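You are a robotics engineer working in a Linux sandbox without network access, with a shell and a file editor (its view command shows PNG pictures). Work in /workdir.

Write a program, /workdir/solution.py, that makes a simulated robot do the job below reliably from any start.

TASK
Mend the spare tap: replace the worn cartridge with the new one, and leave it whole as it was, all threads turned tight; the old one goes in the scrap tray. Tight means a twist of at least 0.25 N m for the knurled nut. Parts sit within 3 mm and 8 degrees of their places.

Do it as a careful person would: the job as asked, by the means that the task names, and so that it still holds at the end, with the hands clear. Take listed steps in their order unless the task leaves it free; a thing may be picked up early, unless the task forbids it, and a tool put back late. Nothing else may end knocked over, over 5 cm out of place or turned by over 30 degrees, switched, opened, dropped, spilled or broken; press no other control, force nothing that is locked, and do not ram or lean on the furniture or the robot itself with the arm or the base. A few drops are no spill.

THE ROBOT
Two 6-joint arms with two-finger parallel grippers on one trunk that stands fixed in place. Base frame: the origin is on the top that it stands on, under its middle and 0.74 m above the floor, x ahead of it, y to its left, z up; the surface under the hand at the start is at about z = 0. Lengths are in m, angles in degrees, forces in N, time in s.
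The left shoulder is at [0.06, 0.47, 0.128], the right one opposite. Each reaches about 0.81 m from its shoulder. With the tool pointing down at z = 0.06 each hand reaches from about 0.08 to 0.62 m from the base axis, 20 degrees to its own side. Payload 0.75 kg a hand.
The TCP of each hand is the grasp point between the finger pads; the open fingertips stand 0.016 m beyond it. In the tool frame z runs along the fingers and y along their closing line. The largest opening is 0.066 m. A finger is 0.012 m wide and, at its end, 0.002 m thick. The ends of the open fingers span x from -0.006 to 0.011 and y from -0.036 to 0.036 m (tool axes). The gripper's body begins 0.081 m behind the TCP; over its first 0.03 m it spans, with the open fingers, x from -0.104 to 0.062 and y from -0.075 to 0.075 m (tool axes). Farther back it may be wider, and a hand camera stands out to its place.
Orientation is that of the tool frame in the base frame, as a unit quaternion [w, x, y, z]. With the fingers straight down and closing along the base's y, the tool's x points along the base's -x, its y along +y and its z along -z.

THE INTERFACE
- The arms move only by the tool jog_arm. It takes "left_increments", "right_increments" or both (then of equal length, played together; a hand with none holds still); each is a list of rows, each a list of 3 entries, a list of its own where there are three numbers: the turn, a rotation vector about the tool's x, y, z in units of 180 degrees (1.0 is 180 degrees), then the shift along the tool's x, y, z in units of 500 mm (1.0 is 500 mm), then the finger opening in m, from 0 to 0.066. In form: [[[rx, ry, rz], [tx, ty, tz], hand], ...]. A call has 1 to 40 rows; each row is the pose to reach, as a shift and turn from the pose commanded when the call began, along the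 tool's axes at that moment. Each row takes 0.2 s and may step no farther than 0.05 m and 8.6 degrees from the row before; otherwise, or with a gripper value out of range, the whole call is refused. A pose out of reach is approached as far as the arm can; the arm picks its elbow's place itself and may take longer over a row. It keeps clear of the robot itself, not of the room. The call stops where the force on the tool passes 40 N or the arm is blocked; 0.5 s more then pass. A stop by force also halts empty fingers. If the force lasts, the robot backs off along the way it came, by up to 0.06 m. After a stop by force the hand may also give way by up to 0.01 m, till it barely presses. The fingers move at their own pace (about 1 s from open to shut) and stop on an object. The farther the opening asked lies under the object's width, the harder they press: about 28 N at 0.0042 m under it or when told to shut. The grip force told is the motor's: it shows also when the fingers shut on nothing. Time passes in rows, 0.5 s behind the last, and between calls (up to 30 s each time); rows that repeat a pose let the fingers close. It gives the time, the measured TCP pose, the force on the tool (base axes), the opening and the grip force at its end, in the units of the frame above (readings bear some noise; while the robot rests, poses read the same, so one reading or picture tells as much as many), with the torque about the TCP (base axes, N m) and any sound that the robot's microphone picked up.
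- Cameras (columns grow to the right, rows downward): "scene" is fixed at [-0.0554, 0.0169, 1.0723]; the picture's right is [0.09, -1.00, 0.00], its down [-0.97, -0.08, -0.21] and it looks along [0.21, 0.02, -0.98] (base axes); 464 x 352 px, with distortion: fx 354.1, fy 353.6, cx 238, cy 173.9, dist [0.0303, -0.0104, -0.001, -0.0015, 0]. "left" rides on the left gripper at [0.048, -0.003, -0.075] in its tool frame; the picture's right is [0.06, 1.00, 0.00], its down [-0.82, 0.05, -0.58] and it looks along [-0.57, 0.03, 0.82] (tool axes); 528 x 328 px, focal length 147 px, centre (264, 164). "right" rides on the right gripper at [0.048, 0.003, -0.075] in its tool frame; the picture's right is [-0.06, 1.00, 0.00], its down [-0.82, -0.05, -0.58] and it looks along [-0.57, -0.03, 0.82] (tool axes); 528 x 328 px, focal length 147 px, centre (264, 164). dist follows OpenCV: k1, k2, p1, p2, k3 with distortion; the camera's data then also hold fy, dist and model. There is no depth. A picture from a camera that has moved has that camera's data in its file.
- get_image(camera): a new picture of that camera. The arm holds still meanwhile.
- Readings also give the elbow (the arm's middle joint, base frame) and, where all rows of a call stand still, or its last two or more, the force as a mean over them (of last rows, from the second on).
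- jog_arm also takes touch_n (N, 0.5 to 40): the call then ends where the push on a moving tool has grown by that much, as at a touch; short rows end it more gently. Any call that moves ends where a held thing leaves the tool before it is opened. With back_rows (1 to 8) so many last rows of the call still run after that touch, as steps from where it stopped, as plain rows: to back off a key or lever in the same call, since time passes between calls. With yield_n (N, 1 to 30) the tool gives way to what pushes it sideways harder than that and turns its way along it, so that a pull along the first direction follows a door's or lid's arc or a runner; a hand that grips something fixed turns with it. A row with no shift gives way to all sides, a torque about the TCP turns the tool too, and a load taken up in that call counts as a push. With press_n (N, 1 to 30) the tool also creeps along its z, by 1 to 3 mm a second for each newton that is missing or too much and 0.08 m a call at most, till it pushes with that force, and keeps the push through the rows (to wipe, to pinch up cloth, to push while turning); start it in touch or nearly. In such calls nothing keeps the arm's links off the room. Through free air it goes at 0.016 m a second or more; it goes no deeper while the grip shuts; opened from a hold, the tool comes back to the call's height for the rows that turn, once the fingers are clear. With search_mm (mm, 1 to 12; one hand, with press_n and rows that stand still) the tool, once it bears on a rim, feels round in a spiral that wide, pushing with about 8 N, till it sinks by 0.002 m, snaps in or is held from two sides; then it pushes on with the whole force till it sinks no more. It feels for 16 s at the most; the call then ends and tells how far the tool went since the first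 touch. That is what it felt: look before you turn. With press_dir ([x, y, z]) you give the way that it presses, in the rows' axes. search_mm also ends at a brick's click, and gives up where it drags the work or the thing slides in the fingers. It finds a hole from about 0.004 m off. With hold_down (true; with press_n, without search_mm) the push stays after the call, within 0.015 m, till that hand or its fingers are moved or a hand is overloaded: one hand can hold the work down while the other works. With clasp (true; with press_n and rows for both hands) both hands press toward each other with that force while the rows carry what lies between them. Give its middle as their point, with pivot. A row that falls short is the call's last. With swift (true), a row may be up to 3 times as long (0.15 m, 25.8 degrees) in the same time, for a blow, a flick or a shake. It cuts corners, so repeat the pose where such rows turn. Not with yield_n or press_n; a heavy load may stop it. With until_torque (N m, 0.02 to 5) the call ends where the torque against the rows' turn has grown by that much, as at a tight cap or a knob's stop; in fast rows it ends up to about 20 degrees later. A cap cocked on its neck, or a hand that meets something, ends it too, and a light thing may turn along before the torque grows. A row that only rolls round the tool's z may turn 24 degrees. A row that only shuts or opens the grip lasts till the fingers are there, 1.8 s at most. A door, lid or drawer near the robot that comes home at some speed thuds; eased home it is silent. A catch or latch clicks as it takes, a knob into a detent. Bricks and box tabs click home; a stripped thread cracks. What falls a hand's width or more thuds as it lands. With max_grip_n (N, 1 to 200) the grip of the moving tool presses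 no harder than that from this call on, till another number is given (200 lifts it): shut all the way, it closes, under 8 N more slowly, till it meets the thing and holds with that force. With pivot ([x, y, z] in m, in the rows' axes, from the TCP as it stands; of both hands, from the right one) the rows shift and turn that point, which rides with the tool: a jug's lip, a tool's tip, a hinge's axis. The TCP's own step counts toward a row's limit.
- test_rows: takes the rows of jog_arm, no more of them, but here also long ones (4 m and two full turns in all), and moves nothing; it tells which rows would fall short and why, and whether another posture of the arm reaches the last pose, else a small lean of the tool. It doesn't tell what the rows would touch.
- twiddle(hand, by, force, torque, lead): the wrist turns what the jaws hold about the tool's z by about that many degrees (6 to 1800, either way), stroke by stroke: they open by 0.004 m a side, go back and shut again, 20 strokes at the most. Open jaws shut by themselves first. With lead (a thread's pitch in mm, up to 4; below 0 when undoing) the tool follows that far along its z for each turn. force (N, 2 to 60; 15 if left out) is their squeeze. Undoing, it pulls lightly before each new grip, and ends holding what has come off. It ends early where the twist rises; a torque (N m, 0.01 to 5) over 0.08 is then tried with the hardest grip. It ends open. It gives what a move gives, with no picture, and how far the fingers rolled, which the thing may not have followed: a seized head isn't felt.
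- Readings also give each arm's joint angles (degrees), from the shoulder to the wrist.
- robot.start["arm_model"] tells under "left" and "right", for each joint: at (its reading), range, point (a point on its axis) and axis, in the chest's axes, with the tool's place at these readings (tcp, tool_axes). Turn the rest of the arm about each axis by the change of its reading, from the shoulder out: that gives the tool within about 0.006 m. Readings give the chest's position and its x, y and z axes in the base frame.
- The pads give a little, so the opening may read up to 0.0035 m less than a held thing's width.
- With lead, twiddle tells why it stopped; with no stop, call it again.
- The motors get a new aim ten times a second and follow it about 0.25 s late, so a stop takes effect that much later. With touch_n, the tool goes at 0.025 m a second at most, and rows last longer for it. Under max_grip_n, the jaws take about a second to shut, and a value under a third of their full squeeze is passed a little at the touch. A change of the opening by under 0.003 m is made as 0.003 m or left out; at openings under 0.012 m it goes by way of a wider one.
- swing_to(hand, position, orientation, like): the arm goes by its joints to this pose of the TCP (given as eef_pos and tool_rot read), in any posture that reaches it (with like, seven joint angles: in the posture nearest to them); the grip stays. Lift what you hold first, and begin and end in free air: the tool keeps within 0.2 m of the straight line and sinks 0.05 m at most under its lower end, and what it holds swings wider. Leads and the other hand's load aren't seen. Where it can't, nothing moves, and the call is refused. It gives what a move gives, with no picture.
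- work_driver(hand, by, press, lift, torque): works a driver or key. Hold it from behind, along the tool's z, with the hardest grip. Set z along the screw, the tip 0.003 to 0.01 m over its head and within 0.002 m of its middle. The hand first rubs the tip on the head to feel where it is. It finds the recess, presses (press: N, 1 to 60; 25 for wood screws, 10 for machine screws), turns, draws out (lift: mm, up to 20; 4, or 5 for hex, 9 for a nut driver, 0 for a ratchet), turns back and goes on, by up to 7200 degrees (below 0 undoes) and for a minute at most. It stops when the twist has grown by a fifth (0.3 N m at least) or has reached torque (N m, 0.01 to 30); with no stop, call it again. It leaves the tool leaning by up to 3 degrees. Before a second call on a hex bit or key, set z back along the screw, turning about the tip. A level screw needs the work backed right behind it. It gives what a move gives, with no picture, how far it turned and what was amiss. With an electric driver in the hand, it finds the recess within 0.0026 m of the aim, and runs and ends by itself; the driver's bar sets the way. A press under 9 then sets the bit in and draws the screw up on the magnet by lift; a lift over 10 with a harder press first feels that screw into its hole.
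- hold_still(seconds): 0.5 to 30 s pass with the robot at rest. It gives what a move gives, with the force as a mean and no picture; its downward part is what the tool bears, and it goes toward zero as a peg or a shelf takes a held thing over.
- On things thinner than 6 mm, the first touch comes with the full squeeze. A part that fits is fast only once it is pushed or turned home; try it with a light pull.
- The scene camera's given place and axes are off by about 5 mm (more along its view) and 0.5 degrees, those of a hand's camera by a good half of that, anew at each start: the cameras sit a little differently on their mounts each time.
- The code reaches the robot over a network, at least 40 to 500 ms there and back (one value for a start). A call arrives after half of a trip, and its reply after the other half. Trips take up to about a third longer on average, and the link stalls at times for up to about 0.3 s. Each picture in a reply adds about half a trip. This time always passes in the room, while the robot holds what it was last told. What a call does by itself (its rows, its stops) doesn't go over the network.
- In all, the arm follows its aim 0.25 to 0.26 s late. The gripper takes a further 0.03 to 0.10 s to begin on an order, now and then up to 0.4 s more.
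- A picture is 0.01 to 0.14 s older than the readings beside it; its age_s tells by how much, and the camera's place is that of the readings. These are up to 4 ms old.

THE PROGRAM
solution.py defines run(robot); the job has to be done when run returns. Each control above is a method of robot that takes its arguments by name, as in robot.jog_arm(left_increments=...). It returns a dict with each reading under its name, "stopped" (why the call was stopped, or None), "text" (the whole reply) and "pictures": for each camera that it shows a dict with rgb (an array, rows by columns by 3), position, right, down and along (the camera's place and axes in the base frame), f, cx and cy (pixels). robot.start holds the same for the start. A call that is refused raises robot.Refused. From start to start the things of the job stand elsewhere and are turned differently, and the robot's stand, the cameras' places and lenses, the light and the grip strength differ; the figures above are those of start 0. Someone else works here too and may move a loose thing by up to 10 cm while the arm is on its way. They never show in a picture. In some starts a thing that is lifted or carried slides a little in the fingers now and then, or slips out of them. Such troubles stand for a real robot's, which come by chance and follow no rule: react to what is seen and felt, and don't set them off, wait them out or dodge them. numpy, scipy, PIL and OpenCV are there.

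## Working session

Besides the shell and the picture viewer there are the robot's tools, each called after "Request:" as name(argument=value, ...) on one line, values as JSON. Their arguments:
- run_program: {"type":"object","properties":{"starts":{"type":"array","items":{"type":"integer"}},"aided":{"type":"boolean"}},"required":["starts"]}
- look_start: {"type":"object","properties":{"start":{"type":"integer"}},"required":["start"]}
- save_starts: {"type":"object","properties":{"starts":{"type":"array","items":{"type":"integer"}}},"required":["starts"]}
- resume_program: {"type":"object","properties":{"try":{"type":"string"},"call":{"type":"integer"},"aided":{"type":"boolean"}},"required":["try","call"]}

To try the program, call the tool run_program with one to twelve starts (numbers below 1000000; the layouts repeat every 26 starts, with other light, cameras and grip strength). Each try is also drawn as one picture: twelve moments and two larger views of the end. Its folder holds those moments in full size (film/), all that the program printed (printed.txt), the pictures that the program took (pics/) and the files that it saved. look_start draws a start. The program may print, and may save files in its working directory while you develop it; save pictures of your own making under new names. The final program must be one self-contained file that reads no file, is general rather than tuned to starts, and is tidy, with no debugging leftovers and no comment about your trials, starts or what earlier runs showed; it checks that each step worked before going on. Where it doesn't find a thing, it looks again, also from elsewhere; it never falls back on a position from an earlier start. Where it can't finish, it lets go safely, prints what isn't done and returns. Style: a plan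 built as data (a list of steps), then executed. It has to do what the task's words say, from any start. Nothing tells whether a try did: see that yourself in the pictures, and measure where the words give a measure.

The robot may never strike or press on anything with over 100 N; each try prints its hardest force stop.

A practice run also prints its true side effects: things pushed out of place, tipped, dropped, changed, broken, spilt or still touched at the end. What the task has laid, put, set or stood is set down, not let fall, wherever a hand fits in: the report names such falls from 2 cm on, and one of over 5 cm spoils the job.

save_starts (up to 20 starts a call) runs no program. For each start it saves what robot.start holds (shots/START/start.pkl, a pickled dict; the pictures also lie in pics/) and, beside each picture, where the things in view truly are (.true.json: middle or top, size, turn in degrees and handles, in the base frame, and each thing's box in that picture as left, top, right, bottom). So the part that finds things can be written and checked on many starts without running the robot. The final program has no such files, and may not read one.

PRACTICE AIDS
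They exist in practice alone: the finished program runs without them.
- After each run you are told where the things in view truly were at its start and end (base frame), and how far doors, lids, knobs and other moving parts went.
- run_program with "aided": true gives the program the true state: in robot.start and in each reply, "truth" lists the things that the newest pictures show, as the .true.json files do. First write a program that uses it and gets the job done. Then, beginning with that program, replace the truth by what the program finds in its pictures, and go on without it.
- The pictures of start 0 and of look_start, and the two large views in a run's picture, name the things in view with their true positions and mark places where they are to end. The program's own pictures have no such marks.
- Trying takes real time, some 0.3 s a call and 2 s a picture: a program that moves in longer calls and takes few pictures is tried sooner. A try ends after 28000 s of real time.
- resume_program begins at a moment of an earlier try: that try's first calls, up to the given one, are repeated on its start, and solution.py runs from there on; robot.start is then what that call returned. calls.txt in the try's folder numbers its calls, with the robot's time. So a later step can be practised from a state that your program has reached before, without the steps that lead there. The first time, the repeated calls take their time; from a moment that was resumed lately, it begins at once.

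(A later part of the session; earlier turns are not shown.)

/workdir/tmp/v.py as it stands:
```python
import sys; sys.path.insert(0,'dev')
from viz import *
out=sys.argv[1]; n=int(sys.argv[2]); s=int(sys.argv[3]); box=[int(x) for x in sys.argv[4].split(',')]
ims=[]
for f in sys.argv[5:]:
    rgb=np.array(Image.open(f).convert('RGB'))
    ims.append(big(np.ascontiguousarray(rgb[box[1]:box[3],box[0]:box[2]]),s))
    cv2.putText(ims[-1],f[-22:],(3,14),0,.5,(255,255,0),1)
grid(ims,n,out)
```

```bash
cd /workdir && cat dev/e7.py dev/e9.py dev/e10.py dev/e11.py dev/e12.py dev/e13.py; cat dev/model0.py; ls runs; ls runs/005_start0 runs/013_start0; cat shots/0/pics/*scene*.true.json | head -120
```

```text
def run(robot):
    T = {t['name']: t for t in robot.start['truth'] if 'centre' in t}
    ax = np.array(T['dome cover']['centre']) * [1, 1, 0]; yaw = T['spare tap']['yaw'] + 90
    h = 'right' if ax[1] < 0 else 'left'
    a = Arm(robot, h)
    if h == 'left':
        o = Arm(robot, 'right'); o.go([.28, -.35, .32], comp=0)
    cp = ax + [0, 0, .225]; cR = down(yaw)
    a.go(cp + [0, 0, .02], cR, comp=0)
    q = Rot.from_matrix(cR).as_quat()
    print(robot.test_rows(**{h + '_increments': [[[0, 0, 0], [0, 0, -1.], .066]]})['text'])
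    a.read(robot.swing_to(hand=h, position=list(cp), orientation=[q[3], q[0], q[1], q[2]])); a.brief('swing')
    log = []
    def cmd(ps, tag, pic=False, Rs=None):
        nonlocal cp, cR
        Rs = Rs or [cR] * len(ps)
        rows = [[list(Rot.from_matrix(cR.T @ R).as_rotvec() / math.pi), list(cR.T @ (p - cp) / .5), .066] for p, R in zip(ps, Rs)]
        a.read(robot.jog_arm(**{h + '_increments': rows})); cp = ps[-1]; cR = Rs[-1]
        log.append((tag, cp, cR, a.p, a.R, a.q, a.kin.ik(cp, cR, a.q), a.F, a.last['clock']))
        if pic: a.pic('s%03d' % (len(log) - 1))
    c0 = cp.copy(); R0 = cR
    rng = np.random.default_rng(1)
    for d in [-1] * 4 + [1] * 6 + [-1] * 6 + [1] * 4:
        cmd([cp + [0, 0, .004 * d]], 'z'); cmd([cp] * 3, 'hold', len(log) % 8 == 1)
    for k in range(16):
        p = c0 + rng.normal(size=3) * (.003 if k % 2 else .006)
        cmd([p], 'rand'); cmd([cp] * 3, 'hold', k % 2 == 0)
    q0 = a.kin.ik(c0, R0, a.q)
    for k in range(6):
        q1 = a.kin.ik(c0 + rng.normal(size=3) * .003, R0, q0)
        ps = []; Rs = []
        for i, amp in enumerate([1.6, 1.6, -1.35, -1.35, 1.15, 1.15, -1., -1., .8, .8, 0, 0]):
            p, R, _ = a.kin.fk(q1 + amp * Arm.BAND * [1, 1, -1, 1, 1, 1]); ps.append(p); Rs.append(R)
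        cmd(ps, 'dither', True, Rs)
    pickle.dump(log, open('log.pkl', 'wb'))
def run(robot):
    a = Arm(robot, 'right')
    tilt = rx(0)
    ax = np.array([0.2515, -0.0445, 0])
    R = down(-16)
    a.go(ax + [0, 0, .169], R, comp=0); a.fine(ax + [0, 0, .166], R, comp=0); a.brief()
    a.grip(0, max_grip_n=15); a.brief('grip'); r = a.pic('e0'); truth(r, 'ring')
    for k in range(4):
        a.rel([0, 0, .012], n=2); a.brief('lift'); r = a.pic('e1_%d' % k); truth(r, 'ring', 'tap')
    spot = np.array([.235, -.33, 0])
    a.go(spot + [0, 0, .22], R, comp=0); a.go(spot + [0, 0, .04], R, comp=0); a.brief()
    a.go(spot + [0, 0, .005], R, step=.005, touch_n=4, comp=0); a.brief('touch'); r = a.pic('e2'); truth(r, 'ring')
    a.rel([0, 0, .002]); a.brief()
    a.grip(.04); r = a.pic('e3'); truth(r, 'ring')
    a.go(spot + [0, 0, .06], R, w=.04, comp=0); r = a.pic('e4'); truth(r, 'ring')
    a.go(spot + [0, 0, .22], R, w=.066, comp=0)
    a.go(ax + [0, 0, .21], R, comp=0)
    a.fine(ax + [0, 0, .18], R, comp=0)
    a.go(ax + [0, 0, .146], R, comp=0); a.fine(ax + [0, 0, .144], R, comp=0); a.brief()
    a.rel([0, 0, 0], n=5, turn=100); a.brief(); print(a.last['right_joint angles'])
    for k in range(8):
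        a.grip(0, max_grip_n=200); a.brief('grip')
        a.rel([0, 0, .00125], n=36, turn=-300); a.brief('turn'); print(a.last['right_joint angles'])
        r = a.pic('e5_%d' % k); truth(r, 'nut', 'tap')
        a.grip(.06); a.brief('open')
        a.rel([0, 0, 0], n=13, turn=300); a.brief('back')
def run(robot):
    a = Arm(robot, 'right')
    ax = np.array([0.2535, -0.0465, 0])
    R = down(-16)
    a.rel([0, 0, 0], n=5, turn=-93); a.brief()
    a.grip(0, max_grip_n=200); a.brief('grip'); r = a.pic('f0'); truth(r, 'nut')
    for k in range(3):
        a.rel([0, 0, .022], n=4); a.brief('lift'); r = a.pic('f1_%d' % k); truth(r, 'ring', 'tap', 'nut', 'worn')
    spot = np.array([.315, -.32, 0])
    a.go(spot + [0, 0, .22], R, comp=0); a.go(spot + [0, 0, .04], R, comp=0); a.brief()
    a.go(spot + [0, 0, .005], R, step=.005, touch_n=4, comp=0); a.brief('touch'); r = a.pic('f2'); truth(r, 'nut')
    a.rel([0, 0, .002]); a.brief()
    a.grip(.06); r = a.pic('f3'); truth(r, 'nut')
    a.go(spot + [0, 0, .07], R, w=.066, comp=0); r = a.pic('f4'); truth(r, 'nut')
    a.go(spot + [0, 0, .22], R, w=.066, comp=0)
    a.go(ax + [0, 0, .21], R, comp=0); r = a.pic('f5'); truth(r)
    a.fine(ax + [0, 0, .185], R, comp=0); r = a.pic('f6')
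    a.fine(ax + [0, 0, .165], R, comp=0); r = a.pic('f7')
    a.go(ax + [0, 0, .165], down(74), comp=0); r = a.pic('f8')
    a.go(ax + [0, 0, .21], down(74), comp=0)
    a.go(ax + [-.01, -.02, .16], down(74, 40), comp=0); r = a.pic('f9')
    a.go(ax + [0, 0, .21], down(74), comp=0)
    a.go(ax + [0, 0, .21], R, comp=0)
def run(robot):
    a = Arm(robot, 'right')
    ax = np.array([0.2515, -0.046, 0])
    R = down(-16)
    a.fine(ax + [0, 0, .175], R, comp=0, w=.046)
    a.go(ax + [0, 0, .16], R, comp=0); a.fine(ax + [0, 0, .157], R, comp=0); a.brief(); r = a.pic('g0')
    a.grip(0, max_grip_n=12); a.brief('grip'); r = a.pic('g1'); truth(r, 'washer')
    for k in range(3):
        a.rel([0, 0, .02], n=4); a.brief('lift'); r = a.pic('g2_%d' % k); truth(r, 'tap', 'washer', 'worn')
    spot = np.array([.16, -.36, 0])
    a.go(spot + [0, 0, .22], R, comp=0); a.go(spot + [0, 0, .04], R, comp=0); a.brief()
    a.go(spot + [0, 0, .005], R, step=.005, touch_n=4, comp=0); a.brief('touch'); r = a.pic('g3'); truth(r, 'washer')
    a.grip(.045); a.brief(); r = a.pic('g4'); truth(r, 'washer')
    a.go(spot + [0, 0, .06], R, w=.045, comp=0); r = a.pic('g5'); truth(r, 'washer')
    a.go(spot + [0, 0, .22], R, w=.046, comp=0)
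    a.go(ax + [0, 0, .21], R, comp=0); r = a.pic('g6')
    a.fine(ax + [0, 0, .185], R, comp=0); r = a.pic('g7')
    a.go(ax + [0, 0, .17], R, comp=0); a.fine(ax + [0, 0, .166], R, comp=0); a.brief(); r = a.pic('g8')
    a.grip(0, max_grip_n=200); a.brief('grip'); r = a.pic('g9'); truth(r, 'worn')
    for k in range(4):
        a.rel([0, 0, .015], n=4); a.brief('lift'); r = a.pic('h0_%d' % k); truth(r, 'tap', 'worn')
    spot = np.array([.128, -.228, 0])
    a.go(spot + [0, 0, .22], R, comp=0); r = a.pic('h1'); a.go(spot + [0, 0, .085], R, comp=0); a.brief()
    a.go(spot + [0, 0, .05], R, step=.005, touch_n=4, comp=0); a.brief('touch'); r = a.pic('h2'); truth(r, 'worn')
    a.grip(.04); a.brief(); r = a.pic('h3'); truth(r, 'worn')
    a.go(spot + [0, 0, .12], R, w=.045, comp=0); r = a.pic('h4'); truth(r, 'worn')
    a.go(spot + [0, 0, .22], R, w=.066, comp=0)
    a.go(ax + [0, 0, .21], R, comp=0); r = a.pic('h5')
    a.fine(ax + [0, 0, .18], R, comp=0); r = a.pic('h6')
    a.fine(ax + [.02, -.006, .16], R, comp=0); r = a.pic('h7')
    a.go(ax + [0, 0, .165], down(74), comp=0); r = a.pic('h8')
    a.go(ax + [0, 0, .21], down(74), comp=0)
    a.go(ax + [0, 0, .21], R, comp=0)
def run(robot):
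    a = Arm(robot, 'right'); b = Arm(robot, 'left')
    ax = np.array([0.2515, -0.0458, 0])
    R = down(-16)
    def tr(*n): truth(robot.get_image(camera='right'), *n)
    def put(spot, z):
        a.go(spot + [0, 0, .22], R, comp=0); a.go(spot + [0, 0, z + .025], R, comp=0)
        a.go(spot + [0, 0, z - .012], R, step=.005, touch_n=4, comp=0); a.brief('touch')
    def insert(xy, z0, z1, R=R, n=4):
        a.go(xy + [0, 0, z0 + .01], R, comp=0); a.fine(xy + [0, 0, z0], R, comp=0, n=5); a.brief('hover')
        a.go(xy + [0, 0, z1 - .008], R, step=.003, touch_n=n, comp=0); a.brief('in')
    a.fine(ax + [0, 0, .175], R, comp=0, w=.046)
    a.go(ax + [0, 0, .16], R, comp=0); a.fine(ax + [0, 0, .157], R, comp=0); a.brief()
    a.grip(0, max_grip_n=200); a.brief('grip')
    a.rel([0, 0, .06], n=8); a.brief('lift')
    wspot = np.array([.225, -.245, 0])
    put(wspot, .017); tr('washer')
    a.grip(.045); tr('washer')
    a.go(wspot + [0, 0, .22], R, w=.046, comp=0)
    a.go(ax + [0, 0, .21], R, comp=0)
    a.fine(ax + [0, 0, .185], R, comp=0)
    a.go(ax + [0, 0, .17], R, comp=0); a.fine(ax + [0, 0, .166], R, comp=0); a.brief()
    a.grip(0); a.brief('grip'); tr('worn')
    for off in ([0, 0, 0], [.0012, 0, 0], [0, .002, 0], [0, 0, 0]):
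        a.rel([0, 0, .045], n=6)
        insert(ax + off, .197, .166); tr('worn', 'tap')
    a.grip(.04); a.rel([0, 0, .05], n=4); tr('worn', 'tap')
    # left arm looks at the new cartridge
    c = np.array([.124, .138, 0])
    b.go(c + [0, 0, .2], down(11), comp=0); r = b.pic('n0')
    b.go(c + [0, 0, .12], down(11), comp=0); r = b.pic('n1')
    b.go(c + [0, 0, .10], down(-79), comp=0); r = b.pic('n2')
    b.go(c + [0, 0, .10], down(-79, 30), comp=0); r = b.pic('n3'); b.brief()
    b.go(c + [0, 0, .07], down(-79, 30), comp=0); r = b.pic('n4'); b.brief()
    b.go(c + [0, .01, .07], down(-79, 50), comp=0); r = b.pic('n5'); b.brief()
    b.go(c + [0, .01, .22], down(-79, 30), comp=0)
    a.go([.28, -.25, .25], R, comp=0)
    b.go(ax + [0, 0, .22], down(-106, 30), comp=0); r = b.pic('n6'); b.brief()
    b.go(ax + [0, 0, .19], down(-106, 30), comp=0); r = b.pic('n7'); b.brief()
    b.go(ax + [0, .01, .16], down(-90, 55), comp=0); r = b.pic('n8'); b.brief()
    b.go(ax + [0, .06, .12], down(-90, 55), comp=0); r = b.pic('n9'); b.brief()
    b.go([.25, .25, .25], down(0), comp=0)
def run(robot):
    h = 'right'; a = Arm(robot, h)
    a.go([.28, -.12, .26], down(0), comp=0); a.go([.29, -.1, .21], down(0), comp=0)
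    qc = a.q.copy(); log = []
    def cmd(q1, tag, hold=0):
        nonlocal qc
        p0, R0, _ = a.kin.fk(qc); p, R, _ = a.kin.fk(q1)
        rows = [[list(Rot.from_matrix(R0.T @ R).as_rotvec() / math.pi), list(R0.T @ (p - p0) / .5), .066]] * (1 + hold)
        a.read(robot.jog_arm(**{h + '_increments': rows})); qc = q1.copy()
        log.append((tag, qc, a.q, a.F, np.array(a.last[h + '_ft_torque']), a.last['clock'], a.kin.fk(a.q)[2]))
    for j, st, n in ((4, .15, 5), (3, .15, 5), (0, .08, 5), (2, .25, 6), (1, .3, 6)):
        for d in [1] * n + [-1] * (2 * n) + [1] * n:
            q = qc.copy(); q[j] += np.radians(st * d); cmd(q, 'j%d' % j, 1)
    for k in range(3):
        q = qc.copy(); q[2] += np.radians(2.5 * (-1) ** k); cmd(q, 'step')
        for i in range(5): cmd(q, 'wait')
    pickle.dump(log, open('log.pkl', 'wb'))
MODEL0 = {'left': {'at': [-0.19, -19.09, 0.0, 90.93, 0.07, 108.91, -0.22], 'range': [[-175.0, 175.0], [-104.0, 70.0], [0.0, 0.0], [2.0, 178.0], [-175.0, 175.0], [-105.0, 126.0], [-175.0, 175.0]], 'point': [[0.06, 0.47, -0.048], [0.06, 0.47, 0.0], [0.06, 0.47, 0.0], [0.0181, 0.4699, 0.303], [0.2082, 0.4705, 0.3654], [0.3032, 0.4708, 0.3966], [0.3018, 0.4707, 0.2918]], 'axis': [[0.0, 0.0, -1.0], [-0.0033, 1.0, 0.0], [0.0, 0.0, 0.0], [-0.0033, 1.0, 0.0], [-0.9501, -0.0031, -0.3118], [-0.0029, 1.0, -0.0012], [0.0129, 0.0013, 0.9999]], 'slides': [False, False, False, False, False, False, False], 'tcp': [0.3007, 0.4706, 0.1968], 'tool_axes': [[-0.9999, 0.0002, 0.0122], [0.0001, 1.0, -0.0013], [-0.0122, -0.0013, -0.9999]]}, 'right': {'at': [49.43, 2.93, 0.0, 69.41, 0.08, 108.51, 49.11], 'range': [[-175.0, 175.0], [-104.0, 70.0], [0.0, 0.0], [2.0, 178.0], [-175.0, 175.0], [-105.0, 126.0], [-175.0, 175.0]], 'point': [[0.06, -0.47, -0.048], [0.06, -0.47,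 0.0], [0.06, -0.47, 0.0], [0.1087, -0.4132, 0.2966], [0.2326, -0.2684, 0.3572], [0.2946, -0.196, 0.3876], [0.2934, -0.1971, 0.2828]], 'axis': [[0.0, 0.0, 1.0], [-0.7596, 0.6503, 0.0], [0.0, 0.0, 0.0], [-0.7596, 0.6503, 0.0], [0.6197, 0.7239, 0.3032], [-0.7599, 0.65, 0.0014], [-0.0108, -0.0105, -0.9999]], 'slides': [False, False, False, False, False, False, False], 'tcp': [0.2925, -0.1981, 0.1878], 'tool_axes': [[-0.9999, -0.0052, 0.0101], [-0.0053, 0.9999, -0.0105], [-0.01, -0.0105, -0.9999]]}}
002_start1
004_start0
005_start0
006_start0
007_start0
008_start0
009_start0
010_start0
011_start0
011_start12
011_start23
011_start5
012_start0
013_start0
014_start0
015_start0
016_start0
017_start0
017_start12
017_start5
runs/005_start0:
calls.txt
film
film.png
p0.pkl
p0.png
p1.pkl
p1.png
p10.pkl
p10.png
p2.pkl
p2.png
p3.pkl
p3.png
p4.pkl
p4.png
p5.pkl
p5.png
p6.pkl
p6.png
p7.pkl
p7.png
p8.pkl
p8.png
p9.pkl
p9.png
pics
printed.txt
solution.py

runs/013_start0:
calls.txt
e0.pkl
e0.png
e1_0.pkl
e1_0.png
e1_1.pkl
e1_1.png
e1_2.pkl
e1_2.png
e1_3.pkl
e1_3.png
e2.pkl
e2.png
e3.pkl
e3.png
e4.pkl
e4.png
e5_0.pkl
e5_0.png
e5_1.pkl
e5_1.png
e5_2.pkl
e5_2.png
e5_3.pkl
e5_3.png
e5_4.pkl
e5_4.png
e5_5.pkl
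e5_5.png
e5_6.pkl
e5_6.png
e5_7.pkl
e5_7.png
film
film.png
pics
printed.txt
solution.py
{"time_s": 0.0, "things": [{"name": "spare tap", "centre": [0.225, -0.034, 0.067], "size": [0.15, 0.179, 0.133], "yaw": -106.0, "tilt": 0, "foot_top_z": [0.0, 0.133], "box": [234, 124, 293, 182]}, {"name": "new cartridge", "centre": [0.124, 0.138, 0.041], "size": [0.03, 0.032, 0.074], "yaw": -79.0, "tilt": 0, "foot_top_z": [0.004, 0.078], "box": [195, 179, 206, 191]}, {"name": "mixer handle", "centre": [0.224, -0.034, 0.177], "size": [0.038, 0.099, 0.024], "yaw": -106.0, "tilt": 3, "foot_top_z": [0.162, 0.191], "box": [254, 125, 275, 161]}, {"name": "dome cover", "centre": [0.254, -0.043, 0.139], "size": [0.053, 0.053, 0.047], "yaw": -106.0, "tilt": 0, "foot_top_z": [0.115, 0.162], "box": [257, 128, 277, 149]}, {"name": "scrap tray", "top": [0.131, -0.227, 0.004], "size": [0.104, 0.124], "yaw": -89.0}, {"name": "scrap tray", "centre": [0.131, -0.227, 0.013], "size": [0.11, 0.13, 0.025], "yaw": -89.0, "tilt": 0, "foot_top_z": [0.0, 0.025], "box": [302, 171, 341, 217]}, {"name": "leaflet", "centre": [0.457, 0.027, 0.133], "size": [0.42, 0.193, 0.265], "yaw": -86.0, "tilt": 0, "foot_top_z": [0.0, 0.265], "box": [167, 20, 333, 118]}, {"name": "parts tray", "centre": [0.157, 0.206, 0.006], "size": [0.2, 0.17, 0.012], "yaw": -79.0, "tilt": 0, "foot_top_z": [0.0, 0.012], "box": [146, 144, 215, 204]}]}
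```

View /workdir/start0/pics/000_scene.png

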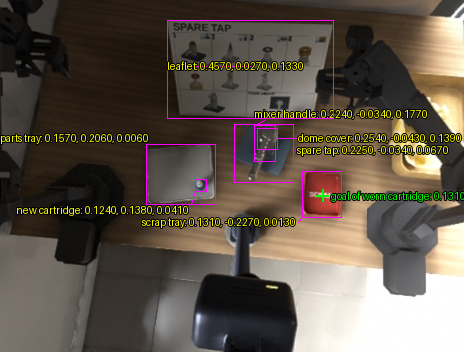

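```bash
cd /workdir && ls runs/00[5-9]_start0/*.pkl runs/01[0-6]_start*/*.pkl | sed 's/runs\///' | tr '\n' ' '; python tmp/v.py tmp/a.png 3 2 110,0,420,260 runs/005_start0/p{0,2,4,6,8,10}.png runs/011_start5/s001.png runs/011_start12/s001.png runs/011_start23/s001.png
```

```text
005_start0/p0.pkl 005_start0/p1.pkl 005_start0/p10.pkl 005_start0/p2.pkl 005_start0/p3.pkl 005_start0/p4.pkl 005_start0/p5.pkl 005_start0/p6.pkl 005_start0/p7.pkl 005_start0/p8.pkl 005_start0/p9.pkl 006_start0/h0.pkl 006_start0/h1.pkl 006_start0/h2.pkl 006_start0/h3.pkl 007_start0/a0.pkl 007_start0/a1.pkl 007_start0/a2.pkl 008_start0/a3.pkl 008_start0/a4.pkl 008_start0/a5.pkl 008_start0/a6.pkl 008_start0/a7.pkl 008_start0/a8.pkl 008_start0/a9.pkl 009_start0/b0.pkl 009_start0/b1.pkl 009_start0/b2.pkl 009_start0/b3.pkl 009_start0/b4.pkl 009_start0/b5.pkl 009_start0/b6.pkl 009_start0/b7.pkl 010_start0/c0.pkl 010_start0/c1.pkl 010_start0/c2.pkl 010_start0/c3.pkl 010_start0/c4.pkl 010_start0/c5.pkl 010_start0/c6.pkl 011_start0/log.pkl 011_start0/s001.pkl 011_start0/s009.pkl 011_start0/s017.pkl 011_start0/s025.pkl 011_start0/s033.pkl 011_start0/s041.pkl 011_start0/s045.pkl 011_start0/s049.pkl 011_start0/s053.pkl 011_start0/s057.pkl 011_start0/s061.pkl 011_start0/s065.pkl 011_start0/s069.pkl 011_start0/s072.pkl 011_start0/s073.pkl 011_start0/s074.pkl 011_start0/s075.pkl 011_start0/s076.pkl 011_start0/s077.pkl 011_start12/log.pkl 011_start12/s001.pkl 011_start12/s009.pkl 011_start12/s017.pkl 011_start12/s025.pkl 011_start12/s033.pkl 011_start12/s041.pkl 011_start12/s045.pkl 011_start12/s049.pkl 011_start12/s053.pkl 011_start12/s057.pkl 011_start12/s061.pkl 011_start12/s065.pkl 011_start12/s069.pkl 011_start12/s072.pkl 011_start12/s073.pkl 011_start12/s074.pkl 011_start12/s075.pkl 011_start12/s076.pkl 011_start12/s077.pkl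 011_start23/log.pkl 011_start23/s001.pkl 011_start23/s009.pkl 011_start23/s017.pkl 011_start23/s025.pkl 011_start23/s033.pkl 011_start23/s041.pkl 011_start23/s045.pkl 011_start23/s049.pkl 011_start23/s053.pkl 011_start23/s057.pkl 011_start23/s061.pkl 011_start23/s065.pkl 011_start23/s069.pkl 011_start23/s072.pkl 011_start23/s073.pkl 011_start23/s074.pkl 011_start23/s075.pkl 011_start23/s076.pkl 011_start23/s077.pkl 011_start5/log.pkl 011_start5/s001.pkl 011_start5/s009.pkl 011_start5/s017.pkl 011_start5/s025.pkl 011_start5/s033.pkl 011_start5/s041.pkl 011_start5/s045.pkl 011_start5/s049.pkl 011_start5/s053.pkl 011_start5/s057.pkl 011_start5/s061.pkl 011_start5/s065.pkl 011_start5/s069.pkl 011_start5/s072.pkl 011_start5/s073.pkl 011_start5/s074.pkl 011_start5/s075.pkl 011_start5/s076.pkl 011_start5/s077.pkl 012_start0/d0.pkl 012_start0/d1.pkl 013_start0/e0.pkl 013_start0/e1_0.pkl 013_start0/e1_1.pkl 013_start0/e1_2.pkl 013_start0/e1_3.pkl 013_start0/e2.pkl 013_start0/e3.pkl 013_start0/e4.pkl 013_start0/e5_0.pkl 013_start0/e5_1.pkl 013_start0/e5_2.pkl 013_start0/e5_3.pkl 013_start0/e5_4.pkl 013_start0/e5_5.pkl 013_start0/e5_6.pkl 013_start0/e5_7.pkl 014_start0/f0.pkl 014_start0/f1_0.pkl 014_start0/f1_1.pkl 014_start0/f1_2.pkl 014_start0/f2.pkl 014_start0/f3.pkl 014_start0/f4.pkl 014_start0/f5.pkl 014_start0/f6.pkl 014_start0/f7.pkl 014_start0/f8.pkl 015_start0/g0.pkl 015_start0/g1.pkl 015_start0/g2_0.pkl 015_start0/g2_1.pkl 015_start0/g2_2.pkl 015_start0/g3.pkl 015_start0/g4.pkl 015_start0/g5.pkl 015_start0/g6.pkl 015_start0/g7.pkl 015_start0/g8.pkl 015_start0/g9.pkl 015_start0/h0_0.pkl 015_start0/h0_1.pkl 015_start0/h0_2.pkl 015_start0/h0_3.pkl 015_start0/h1.pkl 015_start0/h2.pkl 015_start0/h3.pkl 015_start0/h4.pkl 015_start0/h5.pkl 015_start0/h6.pkl 015_start0/h7.pkl 015_start0/h8.pkl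 016_start0/n0.pkl 016_start0/n1.pkl 016_start0/n2.pkl 016_start0/n3.pkl 016_start0/n4.pkl 016_start0/n5.pkl 016_start0/n6.pkl 016_start0/n7.pkl 016_start0/n8.pkl 016_start0/n9.pkl 
```

View /workdir/tmp/a.png

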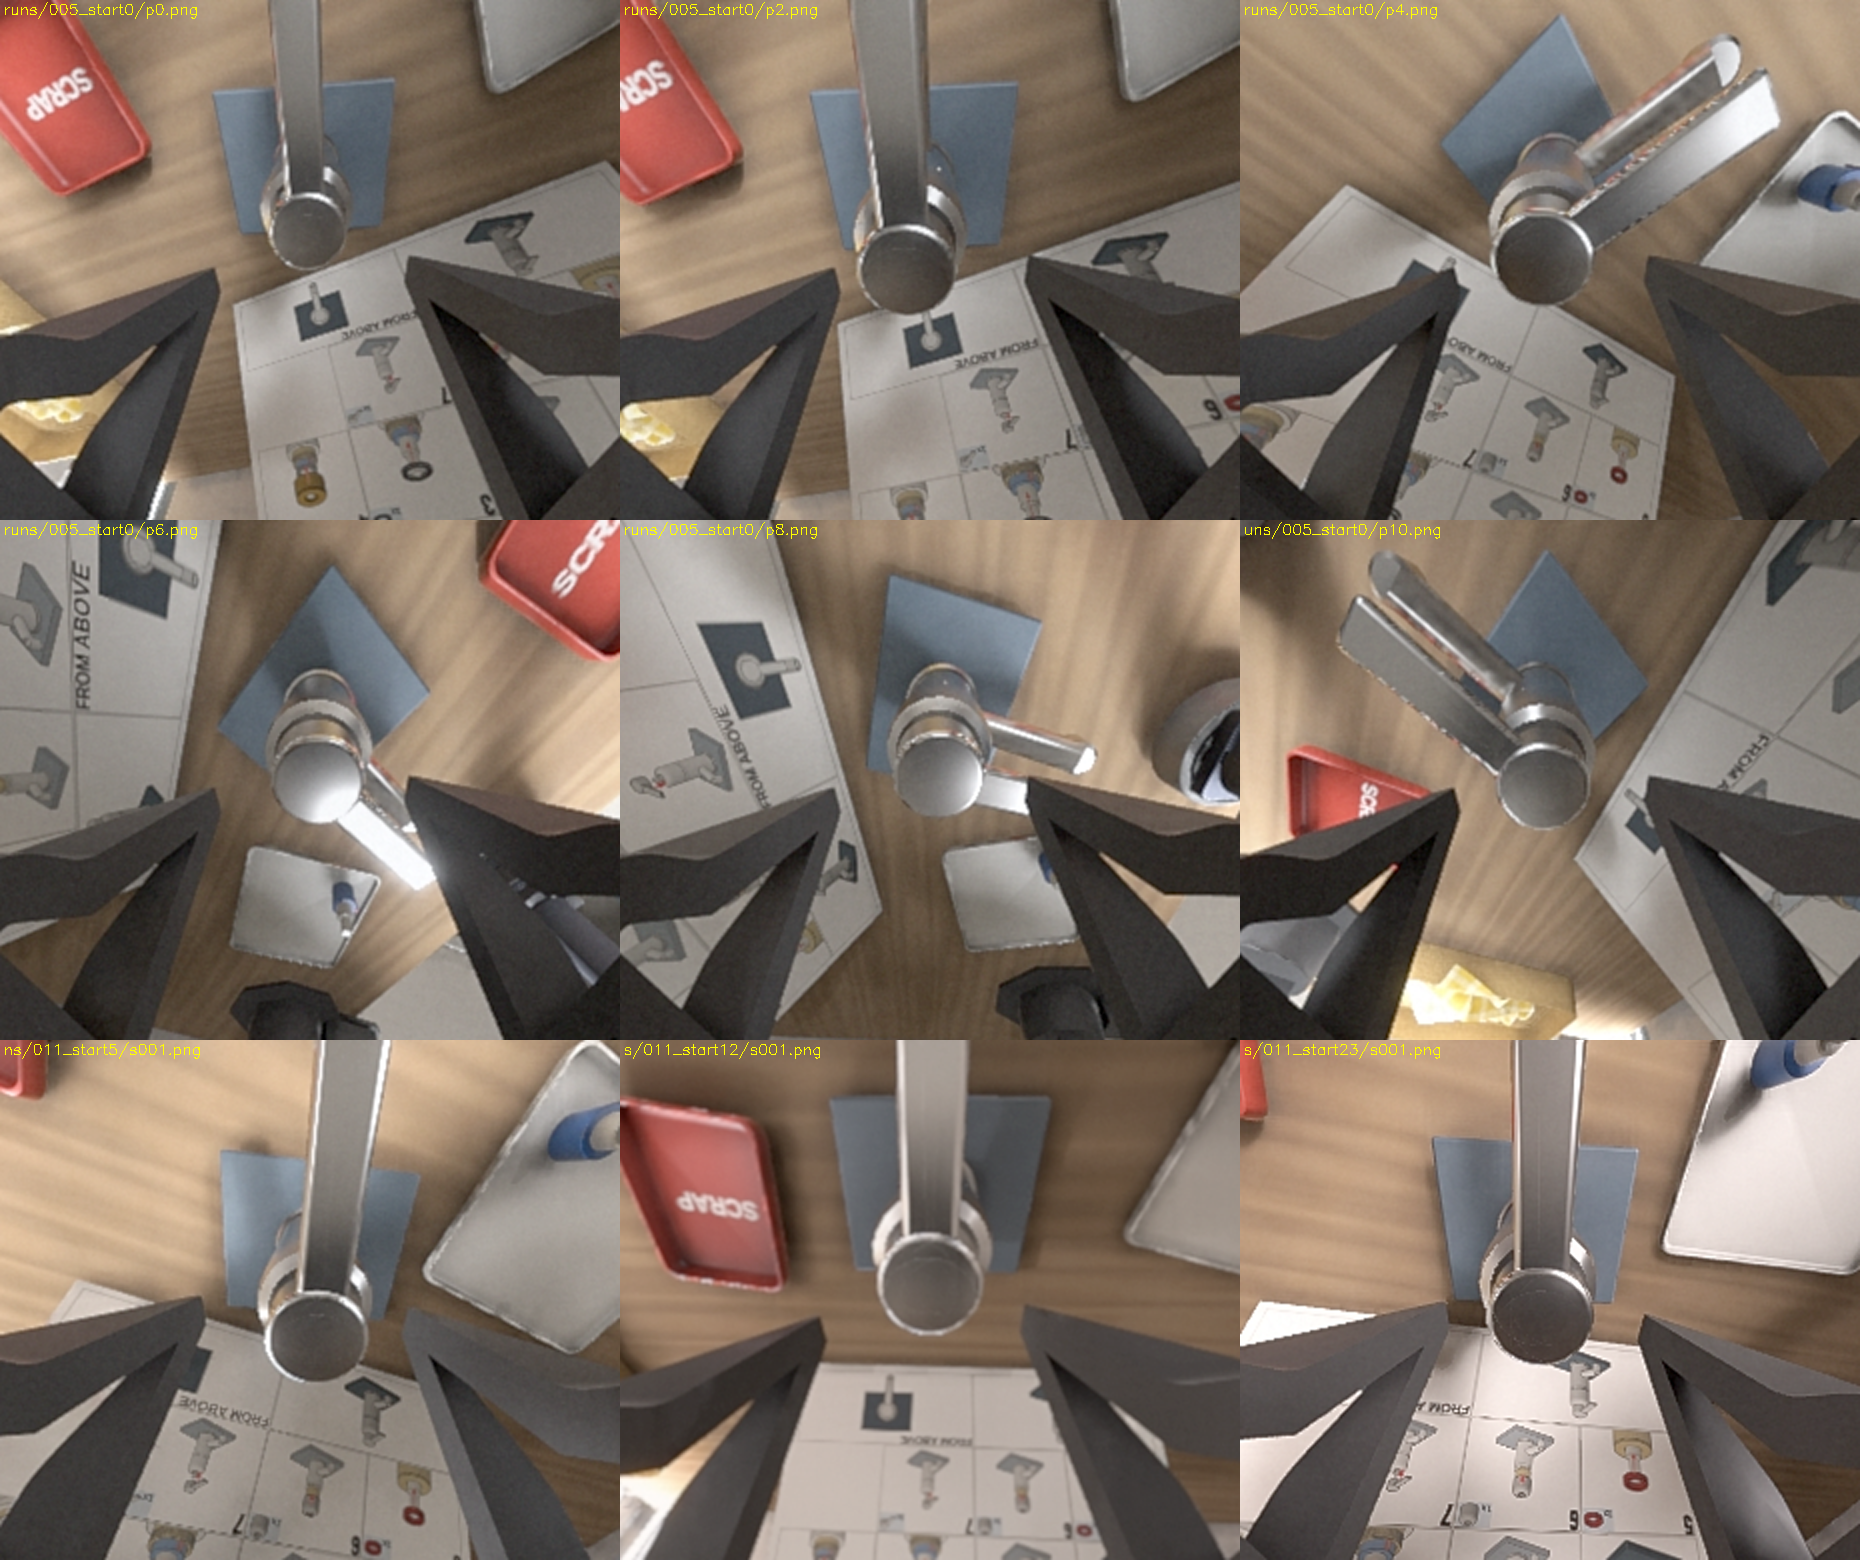

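```bash
cd /workdir && python tmp/v.py tmp/a.png 5 2 165,0,365,210 runs/006_start0/h{0,2}.png runs/008_start0/a{3,4,5,7,9}.png runs/009_start0/b{0,1,3,4,5,6,7}.png runs/010_start0/c{0,2}.png runs/013_start0/e{0,1_2,4,5_0}.png; python tmp/v.py tmp/b.png 5 2 165,0,365,210 runs/014_start0/f{1_0,1_1,1_2,4,5,7,8}.png runs/015_start0/{g1,g2_1,g5,g7,g9,h0_2,h0_3,h4,h6,h8}.png runs/016_start0/n{2,4,7}.png
```

```text
(no output)
```

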